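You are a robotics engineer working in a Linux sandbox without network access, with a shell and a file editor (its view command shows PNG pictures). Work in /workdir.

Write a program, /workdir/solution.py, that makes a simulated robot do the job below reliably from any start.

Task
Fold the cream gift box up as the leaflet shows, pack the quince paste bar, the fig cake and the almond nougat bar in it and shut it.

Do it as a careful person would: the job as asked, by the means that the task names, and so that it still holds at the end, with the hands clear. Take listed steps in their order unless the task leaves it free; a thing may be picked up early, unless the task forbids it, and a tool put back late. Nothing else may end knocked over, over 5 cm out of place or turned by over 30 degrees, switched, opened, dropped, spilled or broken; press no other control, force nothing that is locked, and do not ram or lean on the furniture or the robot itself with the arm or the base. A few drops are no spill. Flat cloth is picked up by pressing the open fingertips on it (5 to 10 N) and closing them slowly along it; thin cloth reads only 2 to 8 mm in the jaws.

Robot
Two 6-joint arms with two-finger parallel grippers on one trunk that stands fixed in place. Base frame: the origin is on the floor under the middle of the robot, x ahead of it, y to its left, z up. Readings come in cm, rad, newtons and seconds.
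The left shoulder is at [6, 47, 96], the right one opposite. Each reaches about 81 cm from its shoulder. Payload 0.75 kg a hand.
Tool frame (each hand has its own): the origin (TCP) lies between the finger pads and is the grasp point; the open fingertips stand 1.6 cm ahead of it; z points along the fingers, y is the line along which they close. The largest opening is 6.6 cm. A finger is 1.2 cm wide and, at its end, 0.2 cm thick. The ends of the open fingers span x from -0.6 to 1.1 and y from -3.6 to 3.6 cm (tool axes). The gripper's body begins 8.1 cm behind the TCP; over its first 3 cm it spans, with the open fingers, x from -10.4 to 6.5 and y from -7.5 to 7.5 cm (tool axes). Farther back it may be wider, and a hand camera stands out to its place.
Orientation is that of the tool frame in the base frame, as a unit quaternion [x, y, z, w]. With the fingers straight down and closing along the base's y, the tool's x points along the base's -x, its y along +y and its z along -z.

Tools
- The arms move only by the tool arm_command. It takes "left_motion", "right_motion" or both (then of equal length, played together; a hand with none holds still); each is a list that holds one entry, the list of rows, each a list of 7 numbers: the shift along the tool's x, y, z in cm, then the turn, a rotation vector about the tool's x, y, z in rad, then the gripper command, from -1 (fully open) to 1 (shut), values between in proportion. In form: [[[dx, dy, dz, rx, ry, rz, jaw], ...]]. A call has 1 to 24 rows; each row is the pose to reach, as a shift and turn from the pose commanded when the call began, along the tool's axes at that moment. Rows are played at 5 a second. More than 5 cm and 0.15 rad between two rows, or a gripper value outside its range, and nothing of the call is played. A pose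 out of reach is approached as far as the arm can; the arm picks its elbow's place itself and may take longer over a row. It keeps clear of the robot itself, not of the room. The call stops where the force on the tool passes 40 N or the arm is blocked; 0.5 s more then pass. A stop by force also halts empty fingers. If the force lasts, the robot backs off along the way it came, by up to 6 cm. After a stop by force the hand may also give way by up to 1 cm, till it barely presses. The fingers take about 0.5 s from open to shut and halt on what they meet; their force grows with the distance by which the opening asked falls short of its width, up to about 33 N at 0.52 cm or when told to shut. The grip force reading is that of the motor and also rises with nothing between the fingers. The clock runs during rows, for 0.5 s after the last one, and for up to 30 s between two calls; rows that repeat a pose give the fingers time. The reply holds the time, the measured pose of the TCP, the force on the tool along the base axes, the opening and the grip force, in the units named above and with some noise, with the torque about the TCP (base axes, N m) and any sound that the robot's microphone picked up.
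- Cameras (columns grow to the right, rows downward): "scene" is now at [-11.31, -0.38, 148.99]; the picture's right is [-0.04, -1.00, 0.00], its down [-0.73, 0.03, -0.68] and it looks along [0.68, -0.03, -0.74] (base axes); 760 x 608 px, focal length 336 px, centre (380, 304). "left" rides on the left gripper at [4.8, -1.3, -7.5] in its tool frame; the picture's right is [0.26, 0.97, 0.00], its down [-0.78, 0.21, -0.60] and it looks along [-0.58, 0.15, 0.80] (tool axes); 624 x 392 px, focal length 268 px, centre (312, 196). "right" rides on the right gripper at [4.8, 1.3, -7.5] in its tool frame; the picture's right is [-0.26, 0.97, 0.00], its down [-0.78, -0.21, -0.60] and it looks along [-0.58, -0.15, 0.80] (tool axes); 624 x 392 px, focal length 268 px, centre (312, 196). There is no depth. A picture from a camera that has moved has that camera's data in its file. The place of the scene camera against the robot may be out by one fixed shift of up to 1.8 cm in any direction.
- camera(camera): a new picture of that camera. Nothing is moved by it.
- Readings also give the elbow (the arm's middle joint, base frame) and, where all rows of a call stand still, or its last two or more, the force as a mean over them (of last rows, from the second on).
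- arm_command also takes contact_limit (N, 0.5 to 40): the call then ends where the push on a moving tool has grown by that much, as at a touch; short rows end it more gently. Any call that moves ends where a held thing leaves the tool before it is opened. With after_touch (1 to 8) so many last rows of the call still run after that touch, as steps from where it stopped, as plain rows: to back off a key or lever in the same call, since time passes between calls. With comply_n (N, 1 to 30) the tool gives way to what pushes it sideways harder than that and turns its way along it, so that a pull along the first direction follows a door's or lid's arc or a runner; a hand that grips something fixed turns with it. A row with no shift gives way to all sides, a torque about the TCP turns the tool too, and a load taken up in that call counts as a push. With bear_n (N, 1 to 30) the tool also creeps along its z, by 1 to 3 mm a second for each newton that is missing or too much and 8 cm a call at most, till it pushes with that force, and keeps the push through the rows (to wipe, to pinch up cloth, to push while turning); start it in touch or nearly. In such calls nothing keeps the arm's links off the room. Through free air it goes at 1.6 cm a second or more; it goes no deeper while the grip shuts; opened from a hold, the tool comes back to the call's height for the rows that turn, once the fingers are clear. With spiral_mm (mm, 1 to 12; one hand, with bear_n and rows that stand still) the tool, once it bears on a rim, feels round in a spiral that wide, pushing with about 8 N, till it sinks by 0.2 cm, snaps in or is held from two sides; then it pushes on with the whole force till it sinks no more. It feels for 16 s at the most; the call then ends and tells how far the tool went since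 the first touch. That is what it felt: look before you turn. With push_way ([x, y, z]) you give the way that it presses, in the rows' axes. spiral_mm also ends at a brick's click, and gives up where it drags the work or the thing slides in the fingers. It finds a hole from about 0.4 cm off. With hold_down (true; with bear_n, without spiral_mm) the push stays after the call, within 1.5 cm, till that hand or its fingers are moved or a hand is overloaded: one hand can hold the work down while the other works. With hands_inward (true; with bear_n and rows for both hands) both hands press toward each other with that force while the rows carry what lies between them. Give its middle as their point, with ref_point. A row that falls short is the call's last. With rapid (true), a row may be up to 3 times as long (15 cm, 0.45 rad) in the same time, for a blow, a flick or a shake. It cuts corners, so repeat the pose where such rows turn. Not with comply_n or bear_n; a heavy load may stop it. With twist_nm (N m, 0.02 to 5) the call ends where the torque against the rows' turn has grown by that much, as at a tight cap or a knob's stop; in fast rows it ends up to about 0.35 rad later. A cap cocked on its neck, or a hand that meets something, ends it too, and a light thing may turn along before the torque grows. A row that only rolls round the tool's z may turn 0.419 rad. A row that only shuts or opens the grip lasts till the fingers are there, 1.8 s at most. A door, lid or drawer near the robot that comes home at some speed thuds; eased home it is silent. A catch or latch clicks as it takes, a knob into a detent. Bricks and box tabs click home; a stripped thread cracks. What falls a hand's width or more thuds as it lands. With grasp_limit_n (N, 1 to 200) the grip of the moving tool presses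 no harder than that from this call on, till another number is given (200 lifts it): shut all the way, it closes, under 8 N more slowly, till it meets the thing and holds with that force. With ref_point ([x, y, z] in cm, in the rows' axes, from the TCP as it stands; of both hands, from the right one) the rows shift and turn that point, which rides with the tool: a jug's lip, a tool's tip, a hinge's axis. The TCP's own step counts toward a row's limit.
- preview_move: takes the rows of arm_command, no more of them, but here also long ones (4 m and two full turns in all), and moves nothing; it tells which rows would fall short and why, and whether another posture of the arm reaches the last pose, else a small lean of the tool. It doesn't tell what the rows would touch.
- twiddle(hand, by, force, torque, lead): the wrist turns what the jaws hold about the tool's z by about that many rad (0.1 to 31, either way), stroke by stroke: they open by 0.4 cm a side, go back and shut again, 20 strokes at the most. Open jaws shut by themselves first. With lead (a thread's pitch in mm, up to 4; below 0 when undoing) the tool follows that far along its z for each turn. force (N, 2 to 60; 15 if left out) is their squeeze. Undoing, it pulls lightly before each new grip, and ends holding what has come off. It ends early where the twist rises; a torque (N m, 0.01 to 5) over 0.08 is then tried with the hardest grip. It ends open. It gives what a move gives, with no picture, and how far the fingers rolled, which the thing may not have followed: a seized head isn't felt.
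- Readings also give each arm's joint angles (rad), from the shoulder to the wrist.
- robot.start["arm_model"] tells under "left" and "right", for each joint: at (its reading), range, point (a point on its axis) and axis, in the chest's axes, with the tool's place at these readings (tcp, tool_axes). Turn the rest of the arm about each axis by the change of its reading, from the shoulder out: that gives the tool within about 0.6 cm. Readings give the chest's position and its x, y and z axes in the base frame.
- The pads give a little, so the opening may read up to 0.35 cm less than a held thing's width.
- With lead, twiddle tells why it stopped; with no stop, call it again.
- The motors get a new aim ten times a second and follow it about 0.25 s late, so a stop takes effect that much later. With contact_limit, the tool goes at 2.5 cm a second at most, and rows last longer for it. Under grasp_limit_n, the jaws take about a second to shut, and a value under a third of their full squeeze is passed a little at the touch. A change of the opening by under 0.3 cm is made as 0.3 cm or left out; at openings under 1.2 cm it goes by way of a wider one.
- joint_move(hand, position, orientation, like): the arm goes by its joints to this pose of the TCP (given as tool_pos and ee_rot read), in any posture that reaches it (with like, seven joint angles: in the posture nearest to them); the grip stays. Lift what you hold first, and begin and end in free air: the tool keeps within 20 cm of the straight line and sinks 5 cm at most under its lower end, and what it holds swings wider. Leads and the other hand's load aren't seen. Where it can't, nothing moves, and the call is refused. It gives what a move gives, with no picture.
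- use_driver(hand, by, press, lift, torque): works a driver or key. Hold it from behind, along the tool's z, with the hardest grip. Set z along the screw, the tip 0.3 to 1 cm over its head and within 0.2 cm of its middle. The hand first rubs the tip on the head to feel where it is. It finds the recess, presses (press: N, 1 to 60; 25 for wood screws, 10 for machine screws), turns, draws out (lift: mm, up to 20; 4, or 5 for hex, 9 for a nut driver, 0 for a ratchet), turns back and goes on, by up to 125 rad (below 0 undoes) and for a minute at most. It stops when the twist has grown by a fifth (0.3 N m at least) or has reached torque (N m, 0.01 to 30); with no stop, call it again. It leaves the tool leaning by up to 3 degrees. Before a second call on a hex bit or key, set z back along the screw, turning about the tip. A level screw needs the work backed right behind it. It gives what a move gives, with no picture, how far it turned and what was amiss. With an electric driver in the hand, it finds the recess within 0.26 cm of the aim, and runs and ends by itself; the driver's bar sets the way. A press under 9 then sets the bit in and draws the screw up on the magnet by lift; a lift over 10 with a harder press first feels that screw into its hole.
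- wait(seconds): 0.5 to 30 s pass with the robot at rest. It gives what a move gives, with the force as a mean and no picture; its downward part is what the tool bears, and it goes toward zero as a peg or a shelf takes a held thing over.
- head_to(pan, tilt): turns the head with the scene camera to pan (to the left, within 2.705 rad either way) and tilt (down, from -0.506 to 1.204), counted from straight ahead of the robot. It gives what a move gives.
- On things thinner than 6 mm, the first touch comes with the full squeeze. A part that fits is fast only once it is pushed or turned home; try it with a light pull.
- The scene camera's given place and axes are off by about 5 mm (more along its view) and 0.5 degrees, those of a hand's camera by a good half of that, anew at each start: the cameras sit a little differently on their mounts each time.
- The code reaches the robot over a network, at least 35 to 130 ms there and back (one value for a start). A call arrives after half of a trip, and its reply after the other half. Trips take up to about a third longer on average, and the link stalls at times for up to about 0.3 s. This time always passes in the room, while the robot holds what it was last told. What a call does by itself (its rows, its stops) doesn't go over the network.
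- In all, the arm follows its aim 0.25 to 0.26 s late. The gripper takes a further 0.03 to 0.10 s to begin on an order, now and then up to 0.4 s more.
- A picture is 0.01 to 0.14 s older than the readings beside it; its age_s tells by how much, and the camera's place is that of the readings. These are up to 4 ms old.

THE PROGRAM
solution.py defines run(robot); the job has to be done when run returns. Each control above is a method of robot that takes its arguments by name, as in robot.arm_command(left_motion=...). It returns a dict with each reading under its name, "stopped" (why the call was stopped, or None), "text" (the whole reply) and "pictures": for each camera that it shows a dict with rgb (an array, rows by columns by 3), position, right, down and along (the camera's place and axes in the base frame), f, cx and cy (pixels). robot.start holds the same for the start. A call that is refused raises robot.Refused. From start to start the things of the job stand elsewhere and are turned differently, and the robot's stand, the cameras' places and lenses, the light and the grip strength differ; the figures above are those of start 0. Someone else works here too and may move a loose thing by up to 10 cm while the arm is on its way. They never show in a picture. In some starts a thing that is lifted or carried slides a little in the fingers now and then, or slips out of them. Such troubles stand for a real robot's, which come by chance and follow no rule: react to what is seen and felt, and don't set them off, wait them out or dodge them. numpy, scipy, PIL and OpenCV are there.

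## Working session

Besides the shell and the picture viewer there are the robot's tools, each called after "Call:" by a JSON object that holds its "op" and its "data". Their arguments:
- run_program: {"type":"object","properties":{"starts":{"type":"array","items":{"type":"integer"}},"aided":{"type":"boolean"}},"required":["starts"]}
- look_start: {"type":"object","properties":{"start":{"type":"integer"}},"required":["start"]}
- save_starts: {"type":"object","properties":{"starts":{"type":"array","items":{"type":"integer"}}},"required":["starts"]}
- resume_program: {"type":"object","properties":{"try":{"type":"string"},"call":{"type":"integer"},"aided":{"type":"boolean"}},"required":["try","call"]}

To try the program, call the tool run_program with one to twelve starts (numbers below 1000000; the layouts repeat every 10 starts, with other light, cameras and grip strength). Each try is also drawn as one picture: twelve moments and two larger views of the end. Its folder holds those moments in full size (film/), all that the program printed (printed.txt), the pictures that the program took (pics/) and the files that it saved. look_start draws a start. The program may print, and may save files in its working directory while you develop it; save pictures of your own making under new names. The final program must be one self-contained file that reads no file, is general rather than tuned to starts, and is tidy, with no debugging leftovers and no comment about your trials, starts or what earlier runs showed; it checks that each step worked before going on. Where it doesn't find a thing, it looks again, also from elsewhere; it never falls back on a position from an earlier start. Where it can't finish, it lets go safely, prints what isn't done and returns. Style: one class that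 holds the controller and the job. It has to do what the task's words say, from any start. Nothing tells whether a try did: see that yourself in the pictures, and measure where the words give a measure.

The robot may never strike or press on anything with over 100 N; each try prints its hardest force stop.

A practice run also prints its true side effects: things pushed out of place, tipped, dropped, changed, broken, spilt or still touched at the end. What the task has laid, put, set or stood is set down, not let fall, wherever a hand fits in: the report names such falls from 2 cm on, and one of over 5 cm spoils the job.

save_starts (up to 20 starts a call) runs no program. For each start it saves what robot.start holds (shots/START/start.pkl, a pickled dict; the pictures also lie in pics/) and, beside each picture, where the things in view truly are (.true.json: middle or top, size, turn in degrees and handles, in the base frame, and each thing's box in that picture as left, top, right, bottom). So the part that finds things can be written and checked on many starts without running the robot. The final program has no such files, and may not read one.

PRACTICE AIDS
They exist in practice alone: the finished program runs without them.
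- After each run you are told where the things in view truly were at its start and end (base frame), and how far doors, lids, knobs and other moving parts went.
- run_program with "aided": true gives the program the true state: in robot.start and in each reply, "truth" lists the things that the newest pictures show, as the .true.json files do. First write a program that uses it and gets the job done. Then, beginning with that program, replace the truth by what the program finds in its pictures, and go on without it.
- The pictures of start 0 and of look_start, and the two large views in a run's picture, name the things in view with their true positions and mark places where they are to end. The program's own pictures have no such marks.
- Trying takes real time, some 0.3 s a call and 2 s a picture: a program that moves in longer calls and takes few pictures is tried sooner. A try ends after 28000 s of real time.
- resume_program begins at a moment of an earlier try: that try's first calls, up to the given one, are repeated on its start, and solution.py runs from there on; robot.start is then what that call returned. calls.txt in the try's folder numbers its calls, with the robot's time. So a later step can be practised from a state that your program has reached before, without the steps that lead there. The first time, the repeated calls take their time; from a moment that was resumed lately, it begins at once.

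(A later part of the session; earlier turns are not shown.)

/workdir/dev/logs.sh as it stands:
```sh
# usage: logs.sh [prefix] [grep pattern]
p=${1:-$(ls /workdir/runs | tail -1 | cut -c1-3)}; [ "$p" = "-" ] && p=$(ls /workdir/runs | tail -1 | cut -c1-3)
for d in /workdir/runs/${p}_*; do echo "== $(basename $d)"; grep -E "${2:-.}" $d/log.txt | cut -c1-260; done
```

Call:
{"op": "run_program", "data": {"starts": [30,31,32,33,34,35,36,37,38,39], "aided": true}}

```text
start 30: the program ran to its end; ended at 1006 s after 624 calls; force stops 0; side effects: none; picture: runs/084_start30/film.png
truly, at the start (base frame, cm): cream gift box middle [48.4, -1.8, 74.1], turned 120.0 degrees; quince paste bar middle [40.0, 30.3, 75.0], turned 85.0 degrees; cream gift box inside top [48.1, -2.0, 74.3], turned 120.0 degrees; fig cake middle [51.2, 41.6, 75.0], turned -37.0 degrees; almond nougat bar middle [66.9, -39.6, 75.0], turned 100.0 degrees; cream gift box lid middle [34.1, -10.3, 74.1], turned to -0.0 degrees (shut 90.0, open 0.0); cream gift box tuck flap middle [27.3, -14.2, 74.1], turned to -0.0 degrees (shut 90.0, open 0.0); cream gift box left lid wing middle [39.6, -19.9, 74.1], turned to 0.0 degrees (shut 90.0, open 0.0); cream gift box back wall middle [41.2, -6.1, 74.1], turned to -0.0 degrees (shut 90.0, open 0.0); cream gift box right lid wing middle [28.3, -0.7, 74.1], turned to 0.0 degrees (shut 90.0, open 0.0); cream gift box right back ear middle [35.0, 4.8, 74.1], turned to 0.0 degrees (shut 90.0, open 0.0); cream gift box right inner wall middle [38.9, 14.5, 74.1], turned to 0.0 degrees (shut 90.0, open 0.0); cream gift box left back ear middle [47.6, -16.8, 74.1], turned to 0.0 degrees (shut 90.0, open 0.0); cream gift box right wall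 top middle [40.3, 11.9, 74.1], turned to 0.0 degrees (shut 90.0, open 0.0); cream gift box right outer wall middle [41.9, 9.4, 74.1], turned to 0.0 degrees (shut 90.0, open 0.0); cream gift box left outer wall middle [55.0, -13.1, 74.1], turned to -0.0 degrees (shut 90.0, open 0.0)
truly, at the end (base frame, cm): cream gift box left wall top middle [38.1, 10.4, 79.4], turned to 92.9 degrees (shut 90.0, open 0.0); cream gift box left outer wall middle [38.1, 10.7, 76.8], turned to 89.5 degrees (shut 90.0, open 0.0); cream gift box left inner wall middle [38.2, 10.0, 76.8], turned to 86.4 degrees (shut 90.0, open 0.0); cream gift box right wall top middle [40.5, -9.5, 79.4], turned to 92.8 degrees (shut 90.0, open 0.0); cream gift box right outer wall middle [40.5, -9.8, 76.8], turned to 89.5 degrees (shut 90.0, open 0.0); cream gift box right inner wall middle [40.4, -9.1, 76.8], turned to 86.5 degrees (shut 90.0, open 0.0)
truly, parts that move: cream gift box lid turns from 90 (shut) to 0 (open) degrees: -0 at the start, -0.5 to 91.5 on the way, 91.5 at the end; cream gift box tuck flap turns from 90 (shut) to 0 (open) degrees: -0 at the start, -1.3 to 119.7 on the way, 88 at the end; cream gift box left lid wing turns from 90 (shut) to 0 (open) degrees: 0 at the start, -1.1 to 172 on the way, 103.3 at the end; cream gift box back wall turns from 90 (shut) to 0 (open) degrees: -0 at the start, -0 to 91.5 on the way, 90.9 at the end; cream gift box right lid wing turns from 90 (shut) to 0 (open) degrees: 0 at the start, -5 to 172 on the way, 101.3 at the end; cream gift box right back ear turns from 90 (shut) to 0 (open) degrees: 0 at the start, -64.1 to 154.1 on the way, 89.5 at the end; cream gift box right inner wall turns from 90 (shut) to 0 (open) degrees: 0 at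 the start, 0 to 108.5 on the way, 86.5 at the end; cream gift box left back ear turns from 90 (shut) to 0 (open) degrees: 0 at the start, -35.5 to 156.7 on the way, 89.5 at the end

start 31: the program ran to its end; ended at 944 s after 600 calls; force stops 0; side effects: none; picture: runs/084_start31/film.png
truly, at the start (base frame, cm): cream gift box middle [47.6, -7.7, 74.1], turned 72.0 degrees; quince paste bar middle [32.7, 29.9, 75.0], turned -76.0 degrees; cream gift box inside top [47.2, -7.6, 74.3], turned 72.0 degrees; fig cake middle [44.8, 33.4, 75.0], turned -57.0 degrees; almond nougat bar middle [34.9, -42.9, 75.0], turned -22.0 degrees; cream gift box left lid wing middle [28.2, -13.2, 74.1], turned to 0.0 degrees (shut 90.0, open 0.0); cream gift box left back ear middle [35.9, -17.1, 74.1], turned to 0.0 degrees (shut 90.0, open 0.0); cream gift box lid middle [31.7, -2.6, 74.1], turned to -0.0 degrees (shut 90.0, open 0.0); cream gift box back wall middle [39.6, -5.1, 74.1], turned to -0.0 degrees (shut 90.0, open 0.0); cream gift box left outer wall middle [43.6, -20.1, 74.1], turned to -0.0 degrees (shut 90.0, open 0.0); cream gift box tuck flap middle [24.2, -0.2, 74.1], turned to -0.0 degrees (shut 90.0, open 0.0); cream gift box left wall top middle [42.7, -22.9, 74.1], turned to 0.0 degrees (shut 90.0, open 0.0); cream gift box left inner wall middle [41.8, -25.7, 74.1], turned to 0.0 degrees (shut 90.0, open 0.0); cream gift box right lid wing middle [35.0, 8.0, 74.1], turned to 0.0 degrees (shut 90.0, open 0.0); cream gift box right back ear middle [43.5, 6.8, 74.1], turned to 0.0 degrees (shut 90.0, open 0.0); cream gift box left front ear middle [51.7, -22.1, 74.1], turned to -0.0 degrees (shut 90.0, open 0.0)
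truly, at the end (base frame, cm): cream gift box left wall top middle [36.0, 10.6, 79.4], turned to 93.2 degrees (shut 90.0, open 0.0); cream gift box left outer wall middle [36.0, 11.0, 76.8], turned to 89.5 degrees (shut 90.0, open 0.0); cream gift box right wall top middle [36.5, -9.4, 79.4], turned to 93.6 degrees (shut 90.0, open 0.0); cream gift box left inner wall middle [36.1, 10.3, 76.8], turned to 86.0 degrees (shut 90.0, open 0.0); cream gift box right outer wall middle [36.5, -9.7, 76.8], turned to 89.5 degrees (shut 90.0, open 0.0); cream gift box right inner wall middle [36.5, -9.0, 76.8], turned to 85.7 degrees (shut 90.0, open 0.0)
truly, parts that move: cream gift box left lid wing turns from 90 (shut) to 0 (open) degrees: 0 at the start, -1.8 to 172 on the way, 103.3 at the end; cream gift box left back ear turns from 90 (shut) to 0 (open) degrees: 0 at the start, -31.9 to 156.8 on the way, 89.5 at the end; cream gift box lid turns from 90 (shut) to 0 (open) degrees: -0 at the start, -0.2 to 91 on the way, 90.9 at the end; cream gift box back wall turns from 90 (shut) to 0 (open) degrees: -0 at the start, -0 to 91.5 on the way, 91.4 at the end; cream gift box left outer wall turns from 90 (shut) to 0 (open) degrees: -0 at the start, -0 to 90.5 on the way, 89.5 at the end; cream gift box tuck flap turns from 90 (shut) to 0 (open) degrees: -0 at the start, -0.8 to 122 on the way, 88.6 at the end; cream gift box left wall top turns from 90 (shut) to 0 (open) degrees: 0 at the start, 0 to 97.9 on the way, 93.2 at the end; cream gift box left inner wall turns from 90 (shut) to 0 (open) degrees: 0 at the start, 0 to 110.5 on the way, 86 at the end

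start 32: the program ran to its end; ended at 884 s after 594 calls; force stops 0; side effects: none; picture: runs/084_start32/film.png
truly, at the start (base frame, cm): cream gift box middle [36.6, -7.9, 74.1], turned -44.0 degrees; quince paste bar middle [27.1, 31.3, 75.0], turned 73.0 degrees; cream gift box inside top [36.8, -7.6, 74.3], turned -44.0 degrees; fig cake middle [53.3, 30.1, 75.0], turned 14.0 degrees; almond nougat bar middle [26.2, -26.9, 75.0], turned -43.0 degrees; cream gift box left back ear middle [33.3, 6.8, 74.1], turned to 0.0 degrees (shut 90.0, open 0.0); cream gift box left lid wing middle [40.3, 11.9, 74.1], turned to 0.0 degrees (shut 90.0, open 0.0); cream gift box left inner wall middle [23.0, 5.3, 74.1], turned to 0.0 degrees (shut 90.0, open 0.0); cream gift box left wall top middle [25.1, 3.3, 74.1], turned to 0.0 degrees (shut 90.0, open 0.0); cream gift box left outer wall middle [27.2, 1.2, 74.1], turned to -0.0 degrees (shut 90.0, open 0.0); cream gift box left front ear middle [21.8, -5.1, 74.1], turned to -0.0 degrees (shut 90.0, open 0.0); cream gift box front wall middle [30.7, -13.9, 74.1], turned to 0.0 degrees (shut 90.0, open 0.0); cream gift box lid middle [48.2, 4.1, 74.1], turned to -0.0 degrees (shut 90.0, open 0.0); cream gift box back wall middle [42.4, -1.8, 74.1], turned to -0.0 degrees (shut 90.0, open 0.0); cream gift box tuck flap middle [53.7, 9.7, 74.1], turned to -0.0 degrees (shut 90.0, open 0.0); cream gift box right front ear middle [39.8, -22.5, 74.1], turned to -0.0 degrees (shut 90.0, open 0.0)
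truly, at the end (base frame, cm): cream gift box left wall top middle [36.1, 10.8, 79.4], turned to 92.7 degrees (shut 90.0, open 0.0); cream gift box right wall top middle [37.2, -9.2, 79.4], turned to 92.6 degrees (shut 90.0, open 0.0); cream gift box left outer wall middle [36.1, 11.1, 76.8], turned to 89.5 degrees (shut 90.0, open 0.0); cream gift box left inner wall middle [36.1, 10.4, 76.8], turned to 86.5 degrees (shut 90.0, open 0.0); cream gift box right outer wall middle [37.3, -9.5, 76.8], turned to 89.5 degrees (shut 90.0, open 0.0); cream gift box right inner wall middle [37.2, -8.8, 76.8], turned to 86.6 degrees (shut 90.0, open 0.0)
truly, parts that move: cream gift box left back ear turns from 90 (shut) to 0 (open) degrees: 0 at the start, -36.3 to 156.5 on the way, 89.5 at the end; cream gift box left lid wing turns from 90 (shut) to 0 (open) degrees: 0 at the start, -3 to 172 on the way, 103.3 at the end; cream gift box left inner wall turns from 90 (shut) to 0 (open) degrees: 0 at the start, 0 to 111.3 on the way, 86.5 at the end; cream gift box left wall top turns from 90 (shut) to 0 (open) degrees: 0 at the start, 0 to 97.9 on the way, 92.7 at the end; cream gift box left outer wall turns from 90 (shut) to 0 (open) degrees: -0 at the start, -4.4 to 90.6 on the way, 89.5 at the end; cream gift box left front ear turns from 90 (shut) to 0 (open) degrees: -0 at the start, -2.7 to 153.1 on the way, 89.5 at the end; cream gift box front wall turns from 90 (shut) to 0 (open) degrees: 0 at the start, 0 to 137.5 on the way, 89.1 at the end; cream gift box lid turns from 90 (shut) to 0 (open) degrees: -0 at the start, -0 to 91 on the way, 91 at the end

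start 33: the program ran to its end; ended at 925 s after 589 calls; force stops 0; side effects: none; picture: runs/084_start33/film.png
truly, at the start (base frame, cm): cream gift box middle [30.9, 16.6, 74.1], turned -117.0 degrees; quince paste bar middle [55.2, 33.1, 75.0], turned -3.0 degrees; cream gift box inside top [31.3, 16.5, 74.3], turned -117.0 degrees; fig cake middle [33.7, 40.4, 75.0], turned 36.0 degrees; almond nougat bar middle [23.1, -28.1, 75.0], turned 67.0 degrees; cream gift box right back ear middle [32.6, 1.7, 74.1], turned to 0.0 degrees (shut 90.0, open 0.0); cream gift box right wall top middle [23.7, 2.4, 74.1], turned to 0.0 degrees (shut 90.0, open 0.0); cream gift box right outer wall middle [25.0, 5.0, 74.1], turned to -0.0 degrees (shut 90.0, open 0.0); cream gift box right inner wall middle [22.4, -0.2, 74.1], turned to 0.0 degrees (shut 90.0, open 0.0); cream gift box right lid wing middle [40.9, -0.9, 74.1], turned to 0.0 degrees (shut 90.0, open 0.0); cream gift box back wall middle [38.4, 12.8, 74.1], turned to -0.0 degrees (shut 90.0, open 0.0); cream gift box left inner wall middle [39.4, 33.5, 74.1], turned to 0.0 degrees (shut 90.0, open 0.0); cream gift box left wall top middle [38.1, 30.9, 74.1], turned to 0.0 degrees (shut 90.0, open 0.0); cream gift box lid middle [45.8, 9.1, 74.1], turned to -0.0 degrees (shut 90.0, open 0.0); cream gift box front wall middle [23.4, 20.4, 74.1], turned to 0.0 degrees (shut 90.0, open 0.0); cream gift box left outer wall middle [36.8, 28.2, 74.1], turned to -0.0 degrees (shut 90.0, open 0.0)
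truly, at the end (base frame, cm): cream gift box left wall top middle [36.3, 10.7, 79.4], turned to 93.1 degrees (shut 90.0, open 0.0); cream gift box left outer wall middle [36.3, 11.0, 76.8], turned to 89.5 degrees (shut 90.0, open 0.0); cream gift box right wall top middle [38.6, -9.2, 79.4], turned to 93.5 degrees (shut 90.0, open 0.0); cream gift box left inner wall middle [36.3, 10.3, 76.8], turned to 86.1 degrees (shut 90.0, open 0.0); cream gift box right outer wall middle [38.6, -9.6, 76.8], turned to 89.5 degrees (shut 90.0, open 0.0); cream gift box right inner wall middle [38.6, -8.8, 76.8], turned to 85.7 degrees (shut 90.0, open 0.0)
truly, parts that move: cream gift box right back ear turns from 90 (shut) to 0 (open) degrees: 0 at the start, -59.2 to 156.2 on the way, 89.5 at the end; cream gift box right wall top turns from 90 (shut) to 0 (open) degrees: 0 at the start, -0.1 to 98.3 on the way, 93.5 at the end; cream gift box right outer wall turns from 90 (shut) to 0 (open) degrees: -0 at the start, -0.1 to 90.5 on the way, 89.5 at the end; cream gift box right inner wall turns from 90 (shut) to 0 (open) degrees: 0 at the start, 0 to 110.1 on the way, 85.7 at the end; cream gift box right lid wing turns from 90 (shut) to 0 (open) degrees: 0 at the start, -1.5 to 172 on the way, 101.5 at the end; cream gift box back wall turns from 90 (shut) to 0 (open) degrees: -0 at the start, -0 to 91.5 on the way, 91.4 at the end; cream gift box left inner wall turns from 90 (shut) to 0 (open) degrees: 0 at the start, 0 to 110.1 on the way, 86.1 at the end; cream gift box left wall top turns from 90 (shut) to 0 (open) degrees: 0 at the start, -0.2 to 98.6 on the way, 93.1 at the end

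start 34: the program ran to its end; ended at 972 s after 600 calls; force stops 0; side effects: none; picture: runs/084_start34/film.png
truly, at the start (base frame, cm): cream gift box middle [41.7, 4.0, 74.1], turned 58.0 degrees; quince paste bar middle [36.4, 33.7, 75.0], turned -92.0 degrees; cream gift box inside top [41.4, 4.2, 74.3], turned 58.0 degrees; fig cake middle [47.3, 35.9, 75.0], turned 32.0 degrees; almond nougat bar middle [36.7, -27.5, 75.0], turned 77.0 degrees; cream gift box left outer wall middle [34.8, -7.0, 74.1], turned to -0.0 degrees (shut 90.0, open 0.0); cream gift box left wall top middle [33.2, -9.5, 74.1], turned to 0.0 degrees (shut 90.0, open 0.0); cream gift box left inner wall middle [31.6, -12.0, 74.1], turned to 0.0 degrees (shut 90.0, open 0.0); cream gift box left front ear middle [42.0, -11.0, 74.1], turned to -0.0 degrees (shut 90.0, open 0.0); cream gift box left back ear middle [28.1, -2.1, 74.1], turned to 0.0 degrees (shut 90.0, open 0.0); cream gift box front wall middle [48.8, -0.5, 74.1], turned to 0.0 degrees (shut 90.0, open 0.0); cream gift box back wall middle [34.6, 8.5, 74.1], turned to -0.0 degrees (shut 90.0, open 0.0); cream gift box left lid wing middle [21.6, 3.6, 74.1], turned to 0.0 degrees (shut 90.0, open 0.0); cream gift box right lid wing middle [33.5, 22.4, 74.1], turned to 0.0 degrees (shut 90.0, open 0.0); cream gift box right back ear middle [41.4, 19.0, 74.1], turned to 0.0 degrees (shut 90.0, open 0.0); cream gift box lid middle [27.7, 12.9, 74.1], turned to -0.0 degrees (shut 90.0, open 0.0)
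truly, at the end (base frame, cm): cream gift box left wall top middle [35.0, 11.6, 79.4], turned to 93.7 degrees (shut 90.0, open 0.0); cream gift box left outer wall middle [35.0, 11.9, 76.8], turned to 89.5 degrees (shut 90.0, open 0.0); cream gift box left inner wall middle [35.1, 11.2, 76.8], turned to 85.6 degrees (shut 90.0, open 0.0); cream gift box right wall top middle [36.4, -8.4, 79.4], turned to 93.7 degrees (shut 90.0, open 0.0); cream gift box right outer wall middle [36.4, -8.8, 76.8], turned to 89.5 degrees (shut 90.0, open 0.0); cream gift box right inner wall middle [36.4, -8.1, 76.8], turned to 85.5 degrees (shut 90.0, open 0.0)
truly, parts that move: cream gift box left outer wall turns from 90 (shut) to 0 (open) degrees: -0 at the start, -0 to 90.6 on the way, 89.5 at the end; cream gift box left wall top turns from 90 (shut) to 0 (open) degrees: 0 at the start, 0 to 98.6 on the way, 93.7 at the end; cream gift box left inner wall turns from 90 (shut) to 0 (open) degrees: 0 at the start, 0 to 110.7 on the way, 85.6 at the end; cream gift box left front ear turns from 90 (shut) to 0 (open) degrees: -0 at the start, -2.8 to 151.7 on the way, 89.5 at the end; cream gift box left back ear turns from 90 (shut) to 0 (open) degrees: 0 at the start, -31 to 155.2 on the way, 89.5 at the end; cream gift box front wall turns from 90 (shut) to 0 (open) degrees: 0 at the start, -0.1 to 137.4 on the way, 89.1 at the end; cream gift box back wall turns from 90 (shut) to 0 (open) degrees: -0 at the start, -0 to 91.5 on the way, 91.3 at the end; cream gift box left lid wing turns from 90 (shut) to 0 (open) degrees: 0 at the start, -2.3 to 172 on the way, 103.3 at the end

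start 35: the program ran to its end; ended at 945 s after 614 calls; force stops 0; side effects: none; picture: runs/084_start35/film.png
truly, at the start (base frame, cm): cream gift box middle [48.5, 5.8, 74.1], turned 57.0 degrees; quince paste bar middle [44.2, 40.0, 75.0], turned -64.0 degrees; cream gift box inside top [48.2, 6.1, 74.3], turned 57.0 degrees; fig cake middle [32.2, 31.6, 75.0], turned 17.0 degrees; almond nougat bar middle [43.9, -26.6, 75.0], turned 55.0 degrees; cream gift box left back ear middle [34.8, -0.2, 74.1], turned to 0.0 degrees (shut 90.0, open 0.0); cream gift box left lid wing middle [28.4, 5.7, 74.1], turned to 0.0 degrees (shut 90.0, open 0.0); cream gift box left inner wall middle [38.2, -10.0, 74.1], turned to 0.0 degrees (shut 90.0, open 0.0); cream gift box left wall top middle [39.8, -7.6, 74.1], turned to 0.0 degrees (shut 90.0, open 0.0); cream gift box left outer wall middle [41.5, -5.1, 74.1], turned to -0.0 degrees (shut 90.0, open 0.0); cream gift box right lid wing middle [40.5, 24.3, 74.1], turned to 0.0 degrees (shut 90.0, open 0.0); cream gift box back wall middle [41.5, 10.4, 74.1], turned to -0.0 degrees (shut 90.0, open 0.0); cream gift box lid middle [34.6, 14.9, 74.1], turned to -0.0 degrees (shut 90.0, open 0.0); cream gift box right back ear middle [48.4, 20.8, 74.1], turned to 0.0 degrees (shut 90.0, open 0.0); cream gift box tuck flap middle [28.0, 19.2, 74.1], turned to -0.0 degrees (shut 90.0, open 0.0); cream gift box left front ear middle [48.7, -9.2, 74.1], turned to -0.0 degrees (shut 90.0, open 0.0)
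truly, at the end (base frame, cm): cream gift box left wall top middle [36.5, 11.1, 79.4], turned to 92.8 degrees (shut 90.0, open 0.0); cream gift box left outer wall middle [36.5, 11.4, 76.8], turned to 89.5 degrees (shut 90.0, open 0.0); cream gift box left inner wall middle [36.5, 10.7, 76.8], turned to 86.5 degrees (shut 90.0, open 0.0); cream gift box right wall top middle [37.7, -8.9, 79.4], turned to 93.7 degrees (shut 90.0, open 0.0); cream gift box right outer wall middle [37.7, -9.2, 76.8], turned to 89.5 degrees (shut 90.0, open 0.0); cream gift box right inner wall middle [37.7, -8.5, 76.8], turned to 85.5 degrees (shut 90.0, open 0.0)
truly, parts that move: cream gift box left back ear turns from 90 (shut) to 0 (open) degrees: 0 at the start, -34.3 to 155 on the way, 89.5 at the end; cream gift box left lid wing turns from 90 (shut) to 0 (open) degrees: 0 at the start, -1.9 to 172 on the way, 103.3 at the end; cream gift box left inner wall turns from 90 (shut) to 0 (open) degrees: 0 at the start, 0 to 111.4 on the way, 86.5 at the end; cream gift box left wall top turns from 90 (shut) to 0 (open) degrees: 0 at the start, 0 to 98.2 on the way, 92.8 at the end; cream gift box left outer wall turns from 90 (shut) to 0 (open) degrees: -0 at the start, -0.2 to 90.6 on the way, 89.5 at the end; cream gift box right lid wing turns from 90 (shut) to 0 (open) degrees: 0 at the start, -1.5 to 172 on the way, 100.3 at the end; cream gift box back wall turns from 90 (shut) to 0 (open) degrees: -0 at the start, -0 to 91.5 on the way, 91.4 at the end; cream gift box lid turns from 90 (shut) to 0 (open) degrees: -0 at the start, -0.1 to 91 on the way, 91 at the end

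start 36: the program ran to its end; ended at 898 s after 583 calls; force stops 1, the hardest at 47 N; side effects: none; picture: runs/084_start36/film.png
truly, at the start (base frame, cm): cream gift box middle [31.7, 9.9, 74.1], turned -87.0 degrees; quince paste bar middle [37.3, 34.9, 75.0], turned -173.0 degrees; cream gift box inside top [32.1, 9.9, 74.3], turned -87.0 degrees; fig cake middle [52.8, 33.3, 75.0], turned 13.0 degrees; almond nougat bar middle [44.0, -31.8, 75.0], turned -18.0 degrees; cream gift box right wall top middle [32.4, -6.1, 74.1], turned to 0.0 degrees (shut 90.0, open 0.0); cream gift box right front ear middle [24.0, -3.0, 74.1], turned to -0.0 degrees (shut 90.0, open 0.0); cream gift box right outer wall middle [32.3, -3.1, 74.1], turned to -0.0 degrees (shut 90.0, open 0.0); cream gift box right inner wall middle [32.6, -9.0, 74.1], turned to 0.0 degrees (shut 90.0, open 0.0); cream gift box right back ear middle [40.5, -2.2, 74.1], turned to 0.0 degrees (shut 90.0, open 0.0); cream gift box left lid wing middle [47.9, 21.8, 74.1], turned to 0.0 degrees (shut 90.0, open 0.0); cream gift box left back ear middle [39.3, 22.8, 74.1], turned to 0.0 degrees (shut 90.0, open 0.0); cream gift box front wall middle [23.3, 9.5, 74.1], turned to 0.0 degrees (shut 90.0, open 0.0); cream gift box left inner wall middle [30.8, 28.8, 74.1], turned to 0.0 degrees (shut 90.0, open 0.0); cream gift box left wall top middle [30.9, 25.8, 74.1], turned to 0.0 degrees (shut 90.0, open 0.0); cream gift box left outer wall middle [31.0, 22.9, 74.1], turned to -0.0 degrees (shut 90.0, open 0.0)
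truly, at the end (base frame, cm): cream gift box left wall top middle [35.6, 11.3, 79.4], turned to 93.1 degrees (shut 90.0, open 0.0); cream gift box left outer wall middle [35.5, 11.6, 76.8], turned to 89.5 degrees (shut 90.0, open 0.0); cream gift box left inner wall middle [35.6, 10.9, 76.8], turned to 86.1 degrees (shut 90.0, open 0.0); cream gift box right wall top middle [36.9, -8.7, 79.4], turned to 93.3 degrees (shut 90.0, open 0.0); cream gift box right outer wall middle [36.9, -9.1, 76.8], turned to 89.5 degrees (shut 90.0, open 0.0); cream gift box right inner wall middle [36.9, -8.4, 76.8], turned to 85.9 degrees (shut 90.0, open 0.0)
truly, parts that move: cream gift box right wall top turns from 90 (shut) to 0 (open) degrees: 0 at the start, 0 to 98.4 on the way, 93.3 at the end; cream gift box right front ear turns from 90 (shut) to 0 (open) degrees: -0 at the start, -2.1 to 149.6 on the way, 89.5 at the end; cream gift box right outer wall turns from 90 (shut) to 0 (open) degrees: -0 at the start, -0.1 to 90.5 on the way, 89.5 at the end; cream gift box right inner wall turns from 90 (shut) to 0 (open) degrees: 0 at the start, 0 to 108.8 on the way, 85.9 at the end; cream gift box right back ear turns from 90 (shut) to 0 (open) degrees: 0 at the start, -60.9 to 156.2 on the way, 89.5 at the end; cream gift box left lid wing turns from 90 (shut) to 0 (open) degrees: 0 at the start, -2.9 to 172 on the way, 103.3 at the end; cream gift box left back ear turns from 90 (shut) to 0 (open) degrees: 0 at the start, -33.7 to 155.7 on the way, 89.5 at the end; cream gift box front wall turns from 90 (shut) to 0 (open) degrees: 0 at the start, 0 to 137.1 on the way, 89.1 at the end

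start 37: the program ran to its end; ended at 881 s after 590 calls; force stops 0; side effects: none; picture: runs/084_start37/film.png
truly, at the start (base frame, cm): cream gift box middle [37.3, -10.1, 74.1], turned -60.0 degrees; quince paste bar middle [36.7, 33.9, 75.0], turned -105.0 degrees; cream gift box inside top [37.7, -9.9, 74.3], turned -60.0 degrees; fig cake middle [46.9, 31.6, 75.0], turned 27.0 degrees; almond nougat bar middle [30.0, -37.4, 75.0], turned -171.0 degrees; cream gift box front wall middle [30.1, -14.3, 74.1], turned to 0.0 degrees (shut 90.0, open 0.0); cream gift box right front ear middle [36.4, -25.0, 74.1], turned to -0.0 degrees (shut 90.0, open 0.0); cream gift box left front ear middle [23.9, -3.4, 74.1], turned to -0.0 degrees (shut 90.0, open 0.0); cream gift box back wall middle [44.6, -5.8, 74.1], turned to -0.0 degrees (shut 90.0, open 0.0); cream gift box right outer wall middle [43.8, -21.3, 74.1], turned to -0.0 degrees (shut 90.0, open 0.0); cream gift box left outer wall middle [30.8, 1.2, 74.1], turned to -0.0 degrees (shut 90.0, open 0.0); cream gift box left inner wall middle [27.8, 6.3, 74.1], turned to 0.0 degrees (shut 90.0, open 0.0); cream gift box right wall top middle [45.3, -23.9, 74.1], turned to 0.0 degrees (shut 90.0, open 0.0); cream gift box left wall top middle [29.3, 3.8, 74.1], turned to 0.0 degrees (shut 90.0, open 0.0); cream gift box right back ear middle [50.7, -16.7, 74.1], turned to 0.0 degrees (shut 90.0, open 0.0); cream gift box left back ear middle [38.2, 4.9, 74.1], turned to 0.0 degrees (shut 90.0, open 0.0)
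truly, at the end (base frame, cm): cream gift box right wall top middle [37.9, -9.9, 79.4], turned to 92.9 degrees (shut 90.0, open 0.0); cream gift box left wall top middle [37.1, 10.1, 79.4], turned to 93.5 degrees (shut 90.0, open 0.0); cream gift box right outer wall middle [37.9, -10.3, 76.8], turned to 89.5 degrees (shut 90.0, open 0.0); cream gift box left outer wall middle [37.1, 10.4, 76.8], turned to 89.5 degrees (shut 90.0, open 0.0); cream gift box right inner wall middle [37.9, -9.6, 76.8], turned to 86.4 degrees (shut 90.0, open 0.0); cream gift box left inner wall middle [37.2, 9.7, 76.8], turned to 85.7 degrees (shut 90.0, open 0.0)
truly, parts that move: cream gift box front wall turns from 90 (shut) to 0 (open) degrees: 0 at the start, 0 to 137.6 on the way, 89.2 at the end; cream gift box right front ear turns from 90 (shut) to 0 (open) degrees: -0 at the start, -2.3 to 153.6 on the way, 89.5 at the end; cream gift box left front ear turns from 90 (shut) to 0 (open) degrees: -0 at the start, -2.7 to 153.8 on the way, 89.5 at the end; cream gift box back wall turns from 90 (shut) to 0 (open) degrees: -0 at the start, -0 to 91.5 on the way, 91.3 at the end; cream gift box right outer wall turns from 90 (shut) to 0 (open) degrees: -0 at the start, -0.1 to 90.5 on the way, 89.5 at the end; cream gift box left outer wall turns from 90 (shut) to 0 (open) degrees: -0 at the start, -0.6 to 90.6 on the way, 89.5 at the end; cream gift box left inner wall turns from 90 (shut) to 0 (open) degrees: 0 at the start, 0 to 111.2 on the way, 85.7 at the end; cream gift box right wall top turns from 90 (shut) to 0 (open) degrees: 0 at the start, 0 to 98.3 on the way, 92.9 at the end

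start 38: the program ran to its end; ended at 915 s after 585 calls; force stops 0; side effects: none; picture: runs/084_start38/film.png
truly, at the start (base frame, cm): cream gift box middle [35.8, -1.9, 74.1], turned -126.0 degrees; quince paste bar middle [28.2, 29.0, 75.0], turned -36.0 degrees; cream gift box inside top [36.2, -2.1, 74.3], turned -126.0 degrees; fig cake middle [62.7, 31.8, 75.0], turned -33.0 degrees; almond nougat bar middle [37.6, -28.0, 75.0], turned 18.0 degrees; cream gift box right front ear middle [21.8, -7.2, 74.1], turned to -0.0 degrees (shut 90.0, open 0.0); cream gift box right outer wall middle [28.3, -12.4, 74.1], turned to -0.0 degrees (shut 90.0, open 0.0); cream gift box left front ear middle [36.4, 13.1, 74.1], turned to -0.0 degrees (shut 90.0, open 0.0); cream gift box front wall middle [29.0, 3.0, 74.1], turned to 0.0 degrees (shut 90.0, open 0.0); cream gift box right wall top middle [26.5, -14.9, 74.1], turned to 0.0 degrees (shut 90.0, open 0.0); cream gift box right inner wall middle [24.8, -17.2, 74.1], turned to 0.0 degrees (shut 90.0, open 0.0); cream gift box left inner wall middle [46.9, 13.5, 74.1], turned to 0.0 degrees (shut 90.0, open 0.0); cream gift box left wall top middle [45.2, 11.1, 74.1], turned to 0.0 degrees (shut 90.0, open 0.0); cream gift box right back ear middle [35.2, -16.9, 74.1], turned to 0.0 degrees (shut 90.0, open 0.0); cream gift box left outer wall middle [43.4, 8.7, 74.1], turned to -0.0 degrees (shut 90.0, open 0.0); cream gift box back wall middle [42.7, -6.8, 74.1], turned to -0.0 degrees (shut 90.0, open 0.0)
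truly, at the end (base frame, cm): cream gift box left wall top middle [36.6, 10.6, 79.4], turned to 93.0 degrees (shut 90.0, open 0.0); cream gift box left outer wall middle [36.5, 11.0, 76.8], turned to 89.5 degrees (shut 90.0, open 0.0); cream gift box left inner wall middle [36.6, 10.3, 76.8], turned to 86.2 degrees (shut 90.0, open 0.0); cream gift box right wall top middle [38.9, -9.3, 79.4], turned to 93.5 degrees (shut 90.0, open 0.0); cream gift box right outer wall middle [38.9, -9.6, 76.8], turned to 89.5 degrees (shut 90.0, open 0.0); cream gift box right inner wall middle [38.8, -8.9, 76.8], turned to 85.7 degrees (shut 90.0, open 0.0)
truly, parts that move: cream gift box right front ear turns from 90 (shut) to 0 (open) degrees: -0 at the start, -2.1 to 146.4 on the way, 89.5 at the end; cream gift box right outer wall turns from 90 (shut) to 0 (open) degrees: -0 at the start, -0 to 90.5 on the way, 89.5 at the end; cream gift box left front ear turns from 90 (shut) to 0 (open) degrees: -0 at the start, -2.5 to 148.5 on the way, 89.5 at the end; cream gift box front wall turns from 90 (shut) to 0 (open) degrees: 0 at the start, 0 to 137.1 on the way, 89 at the end; cream gift box right wall top turns from 90 (shut) to 0 (open) degrees: 0 at the start, -0.1 to 98.5 on the way, 93.5 at the end; cream gift box right inner wall turns from 90 (shut) to 0 (open) degrees: 0 at the start, 0 to 108.3 on the way, 85.7 at the end; cream gift box left inner wall turns from 90 (shut) to 0 (open) degrees: 0 at the start, 0 to 109.7 on the way, 86.2 at the end; cream gift box left wall top turns from 90 (shut) to 0 (open) degrees: 0 at the start, -0.1 to 99 on the way, 93 at the end

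start 39: the program ran to its end; ended at 917 s after 584 calls; force stops 0; side effects: none; picture: runs/084_start39/film.png
truly, at the start (base frame, cm): cream gift box middle [32.5, 8.6, 74.1], turned -163.0 degrees; quince paste bar middle [30.5, 33.7, 75.0], turned -9.0 degrees; cream gift box inside top [32.6, 8.2, 74.3], turned -163.0 degrees; fig cake middle [51.5, 35.0, 75.0], turned -149.0 degrees; almond nougat bar middle [42.2, -29.0, 75.0], turned 20.0 degrees; cream gift box right back ear middle [23.0, -3.0, 74.1], turned to 0.0 degrees (shut 90.0, open 0.0); cream gift box back wall middle [35.0, 0.6, 74.1], turned to -0.0 degrees (shut 90.0, open 0.0); cream gift box right lid wing middle [26.9, -10.7, 74.1], turned to 0.0 degrees (shut 90.0, open 0.0); cream gift box lid middle [37.5, -7.3, 74.1], turned to -0.0 degrees (shut 90.0, open 0.0); cream gift box right outer wall middle [20.1, 4.7, 74.1], turned to -0.0 degrees (shut 90.0, open 0.0); cream gift box tuck flap middle [39.8, -14.8, 74.1], turned to -0.0 degrees (shut 90.0, open 0.0); cream gift box left front ear middle [41.9, 20.3, 74.1], turned to -0.0 degrees (shut 90.0, open 0.0); cream gift box left lid wing middle [48.1, -4.1, 74.1], turned to 0.0 degrees (shut 90.0, open 0.0); cream gift box left back ear middle [46.9, 4.5, 74.1], turned to 0.0 degrees (shut 90.0, open 0.0); cream gift box front wall middle [30.0, 16.6, 74.1], turned to 0.0 degrees (shut 90.0, open 0.0); cream gift box left outer wall middle [44.9, 12.5, 74.1], turned to -0.0 degrees (shut 90.0, open 0.0)
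truly, at the end (base frame, cm): cream gift box left wall top middle [37.8, 10.5, 79.4], turned to 93.2 degrees (shut 90.0, open 0.0); cream gift box left outer wall middle [37.8, 10.8, 76.8], turned to 89.5 degrees (shut 90.0, open 0.0); cream gift box right wall top middle [38.7, -9.5, 79.4], turned to 93.8 degrees (shut 90.0, open 0.0); cream gift box left inner wall middle [37.8, 10.1, 76.8], turned to 86.0 degrees (shut 90.0, open 0.0); cream gift box right outer wall middle [38.7, -9.9, 76.8], turned to 89.5 degrees (shut 90.0, open 0.0); cream gift box right inner wall middle [38.6, -9.2, 76.8], turned to 85.5 degrees (shut 90.0, open 0.0)
truly, parts that move: cream gift box right back ear turns from 90 (shut) to 0 (open) degrees: 0 at the start, -66.2 to 157.1 on the way, 89.5 at the end; cream gift box back wall turns from 90 (shut) to 0 (open) degrees: -0 at the start, -0 to 91.5 on the way, 91.4 at the end; cream gift box right lid wing turns from 90 (shut) to 0 (open) degrees: 0 at the start, -1.5 to 172 on the way, 101 at the end; cream gift box lid turns from 90 (shut) to 0 (open) degrees: -0 at the start, -0 to 91 on the way, 90.9 at the end; cream gift box right outer wall turns from 90 (shut) to 0 (open) degrees: -0 at the start, -0.1 to 90.5 on the way, 89.5 at the end; cream gift box tuck flap turns from 90 (shut) to 0 (open) degrees: -0 at the start, -0.8 to 121 on the way, 88.6 at the end; cream gift box left front ear turns from 90 (shut) to 0 (open) degrees: -0 at the start, -3.1 to 153.4 on the way, 89.5 at the end; cream gift box left lid wing turns from 90 (shut) to 0 (open) degrees: 0 at the start, -1.7 to 172 on the way, 103.3 at the end
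```

```bash
cd /workdir; sh dev/logs.sh - 'PRINT|FAILED|Failure|MOVED|END|MARK.*failed|stopped' | cut -c1-170
```

```text
== 084_start30
#624 1006s    END lid:? tuck:? Lwing:103 Rwing:101 box [39.3, 0.4, 74.1] -83.0 F [2 3 1] [0 6 2]
== 084_start31
#600 944s    END lid:? tuck:? Lwing:103 Rwing:101 box [36.3, 0.6, 74.1] -89.0 F [2 4 0] [-1  5  0]
== 084_start32
#594 884s    END lid:? tuck:? Lwing:103 Rwing:100 box [36.7, 0.8, 74.1] -87.0 F [1 6 1] [-1  5  1]
== 084_start33
#589 925s    END lid:? tuck:? Lwing:103 Rwing:102 box [37.5, 0.7, 74.1] -83.0 F [2 5 2] [0 5 0]
== 084_start34
#600 971s    END lid:? tuck:? Lwing:103 Rwing:102 box [35.7, 1.6, 74.1] -86.0 F [2 5 0] [-2  3  0]
== 084_start35
#614 944s    END lid:? tuck:? Lwing:103 Rwing:100 box [37.1, 1.1, 74.1] -87.0 F [1 5 0] [-1  5  0]
== 084_start36
   #66 TEXT ['stopped in row 2 (left hand): the force on the tool passed its limit at 47 N (the readings are from after the stop); the commanded pose is now the measured 
#583 898s    END lid:? tuck:? Lwing:103 Rwing:101 box [36.2, 1.3, 74.1] -86.0 F [2 5 2] [-1  4  0]
== 084_start37
   #23 TEXT ['stopped in row 12 (left hand): the held thing left the tool; the commanded pose is now the measured one']
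   #399 TEXT ['stopped in row 2 (right hand): the held thing left the tool; the commanded pose is now the measured one']
#590 881s    END lid:? tuck:? Lwing:103 Rwing:100 box [37.5, 0.1, 74.1] -88.0 F [1 4 0] [-2  5  0]
== 084_start38
#585 914s    END lid:? tuck:? Lwing:103 Rwing:101 box [37.7, 0.7, 74.1] -83.0 F [2 4 1] [0 6 1]
== 084_start39
#584 917s    END lid:? tuck:? Lwing:103 Rwing:101 box [38.2, 0.5, 74.1] -87.0 F [3 5 0] [-1  5  1]
```

```bash
cd /workdir && sed -n '1,/MARK cleared/p' runs/084_start36/log.txt | cut -c1-200 | tail -14; for p in ' straight' ' rest back' 'pushed front:.*fe:1' 'pushed back:.*be:' ' top ' ; do echo "-- $p"; grep -h -E "$p" runs/084_*/log.txt | sed -E 's/^#[0-9]+ [0-9]+s +//; s/ box.*//; s/\[[^]]*\]//; s/(straight|rest|pushed|top) //; s/front:[~0-9?]+ back:[~0-9?]+$//' | tr '\n' ';' | cut -c1-900; echo; done
```

```text
#14 17s CAL n {'left': 3, 'right': 3, 'scene': 1} chi 0.53 max 1.4 box [31.93 10.3  73.72] -86.9 cpu 0.9
#14 17s TRUE cal [31.7, 9.9, 74.1] -87.0 0 {}
#15 17s MARK surveyed
#20 23s    see qui left err [0.  0.3] 0.5
#22 27s pick qui True width 4.12 grip 4.1
#29 37s carry qui True [37.4 35.5  7.5] -> [37. 46.] tilt 0 slant 0 lift 2.5 true [37.0, 45.8, 75.0] -131.0 0
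#35 45s    see fig left err [0.1 0.4] 0.5
#37 49s pick fig True width 4.12 grip 4.7
#44 59s carry fig True [52.7 33.8 13.5] -> [53. 46.] tilt 0 slant 0 lift 2.5 true [52.9, 45.6, 75.0] 49.0 0
#50 67s    see alm right err [0.2 0.1] 0.0
#52 72s pick alm True width 4.12 grip 10.3
#59 81s carry alm True [ 44.5 -31.5 162. ] -> [ 44. -46.] tilt 0 slant 0 lift 2.5 true [43.6, -46.2, 75.0] -50.0 0
#61 85s MARK cleared
--  straight
back:77 lid:6 Lwing:3;back:77 lid:7 Lwing:2;back:73 lid:10 Lwing:2;back:76 lid:8 Lwing:2;back:75 lid:8 Lwing:2;back:75 lid:9 Lwing:3;back:75 lid:8 Lwing:2;back:75 lid:8 Lwing:2;back:77 lid:7 Lwing:3;back:76 lid:7 Lwing:2;

--  rest back
back:41 lid:1 Lwing:2;back:41 lid:1 Lwing:0;back:39 lid:1 Lwing:0;back:41 lid:1 Lwing:1;back:41 lid:1 Lwing:0;back:41 lid:2 Lwing:1;back:41 lid:1 Lwing:0;back:40 lid:2 Lwing:2;back:42 lid:1 Lwing:2;back:41 lid:1 Lwing:2;

-- pushed front:.*fe:1
front:82 Rfe:11;front:66 Lfe:154;front:66 Rfe:152;front:81 Rfe:13;front:68 Lfe:151;front:66 Rfe:157;front:81 Rfe:12;front:65 Lfe:153;front:65 Rfe:154;front:81 Rfe:12;front:67 Lfe:150;front:66 Rfe:149;front:80 Rfe:13;front:66 Lfe:152;front:66 Rfe:153;front:80 Rfe:12;front:66 Lfe:150;front:65 Rfe:152;front:81 Rfe:12;front:66 Lfe:152;front:66 Rfe:150;front:80 Rfe:12;front:66 Lfe:154;front:65 Rfe:154;front:83 Rfe:12;front:67 Lfe:148;front:66 Rfe:146;front:81 Rfe:12;front:67 Lfe:153;front:66 Rfe:153;

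-- pushed back:.*be:
back:86 Lbe:157;back:87 Rbe:154;back:85 Lbe:157;back:86 Rbe:154;back:89 Lbe:156;back:88 Rbe:152;back:86 Lbe:156;back:85 Rbe:156;back:86 Lbe:155;back:85 Rbe:154;back:87 Lbe:155;back:86 Rbe:158;back:87 Lbe:156;back:86 Rbe:156;back:87 Lbe:156;back:87 Rbe:151;back:88 Lbe:157;back:88 Rbe:158;back:88 Lbe:156;back:87 Rbe:157;

--  top 
 Louter:88 Ltop:98 Linner:35 ; Router:85 Rtop:81 Rinner:46 ;on lid:68 tuck:102; Louter:87 Ltop:91 Linner:39 ; Router:86 Rtop:91 Rinner:22 ;on lid:67 tuck:103; Louter:88 Ltop:92 Linner:42 ; Router:88 Rtop:99 Rinner:22 ;on lid:68 tuck:103; Louter:88 Ltop:99 Linner:27 ; Router:87 Rtop:91 Rinner:39 ;on lid:70 tuck:102; Louter:88 Ltop:99 Linner:34 ; Router:82 Rtop:88 Rinner:25 ;on lid:68 tuck:103; Louter:88 Ltop:98 Linner:33 ; Router:86 Rtop:88 Rinner:38 ;on lid:69 tuck:102; Louter:88 Ltop:98 Linner:35 ; Router:88 Rtop:93 Rinner:38 ;on lid:68 tuck:103; Louter:87 Ltop:88 Linner:45 ; Router:86 Rtop:86 Rinner:40 ;on lid:69 tuck:102; Louter:88 Ltop:99 Linner:27 ; Router:88 Rtop:98 Rinner:34 ;on lid:69 tuck:102; Louter:88 Ltop:99 Linner:30 ; Router:88 Rtop:98 Rinner:36 ;on lid:69 tuck:102;
```

```bash
cd /workdir && sed -n '/MARK cleared/,/MARK laying/p' runs/084_start36/log.txt | cut -c1-260; grep -h "^#.* pick " runs/08[34]_*/log.txt | awk '{print $NF}' | sort -n | tr '\n' ' '; echo; grep -h DRAG runs/084_*/log.txt | wc -l;  grep -h -E "TEXT" runs/08[34]_*/log.txt | grep -v -E "click|left the tool" | cut -c1-200 | sort | uniq | head -20
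```

```text
#61 85s MARK cleared
#62 85s DRAG from [31.94 10.3 ] -87 turn 11 to [41.02  3.45] {'left': [-19.0, 0.0], 'right': [19.0, 0.0]} far 64.0
   #66 TEXT ['stopped in row 2 (left hand): the force on the tool passed its limit at 47 N (the readings are from after the stop); the commanded pose is now the measured one']
#69 98s DRAG from [32.28  9.84] -87 turn 11 to [41.02  3.45] {'left': [-19.0, 0.0], 'right': [19.0, 0.0]} far 64.0
#91 132s CAL n {'left': 7, 'right': 7, 'scene': 2} chi 1.07 max 4.1 box [35.2   2.48 74.09] -79.0 cpu 0.6
#91 132s TRUE cal [34.9, 2.6, 74.2] -79.0 0 {}
#91 132s MARK laying_out_work
0.1 1.4 1.5 1.6 2.0 2.0 2.1 2.1 2.1 2.1 2.2 2.2 2.3 2.4 2.4 2.4 2.5 2.6 2.6 2.6 2.6 2.8 2.8 2.8 2.8 2.9 3.0 3.1 3.1 3.2 3.3 3.3 3.3 3.5 3.6 3.8 3.8 4.0 4.0 4.1 4.3 4.3 4.5 4.5 4.5 4.5 4.6 4.7 4.7 4.7 4.7 4.8 4.9 4.9 4.9 5.0 5.0 5.1 5.1 5.2 5.2 5.2 5.2 5.4 5.4 5.4 5.5 5.5 5.5 5.6 5.7 5.7 5.8 5.8 5.9 6.0 6.0 6.1 6.1 6.2 6.3 6.5 6.6 6.7 8.0 8.6 8.7 9.6 10.0 10.3 10.4 10.5 10.6 10.7 11.0 11.3 11.3 11.4 11.4 11.4 11.5 11.6 11.6 11.7 11.7 12.0 12.0 12.0 12.0 12.1 12.1 12.3 12.5 12.6 
31
   #223 TEXT ['stopped in row 17 (left hand): the force on the tool passed its limit at 40 N (the readings are from after the stop); the commanded pose is now the measured one']
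   #254 TEXT ['stopped in row 17 (left hand): the force on the tool passed its limit at 40 N (the readings are from after the stop); the commanded pose is now the measured one']
   #355 TEXT ["right hand out of reach, approached as far as the arm can: row 1 (row 1: the arm would meet the robot's body; short by 1.7 cm and 0.017 rad)"]
   #363 TEXT ["right hand out of reach, approached as far as the arm can: row 4 (row 4: the arm would meet the robot's body; short by 0.4 cm and 0.017 rad)"]
   #367 TEXT ['stopped in row 12 (left hand): the force on the tool passed its limit at 40 N (the readings are from after the stop); the commanded pose is now the measured one']
   #467 TEXT ["left hand out of reach, approached as far as the arm can: row 1 (row 1: the arm can't take that pose from this posture; short by 0.0 cm and 0.07 rad)"]
   #549 TEXT ['stopped in row 8 (left hand): the force on the tool passed its limit at 40 N (the readings are from after the stop); the commanded pose is now the measured one']
   #66 TEXT ['stopped in row 2 (left hand): the force on the tool passed its limit at 47 N (the readings are from after the stop); the commanded pose is now the measured one']
   #95 TEXT ["right hand out of reach, approached as far as the arm can: row 17 (row 17: the arm would meet the robot's body; short by 0.5 cm and 0.0 rad)"]
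```

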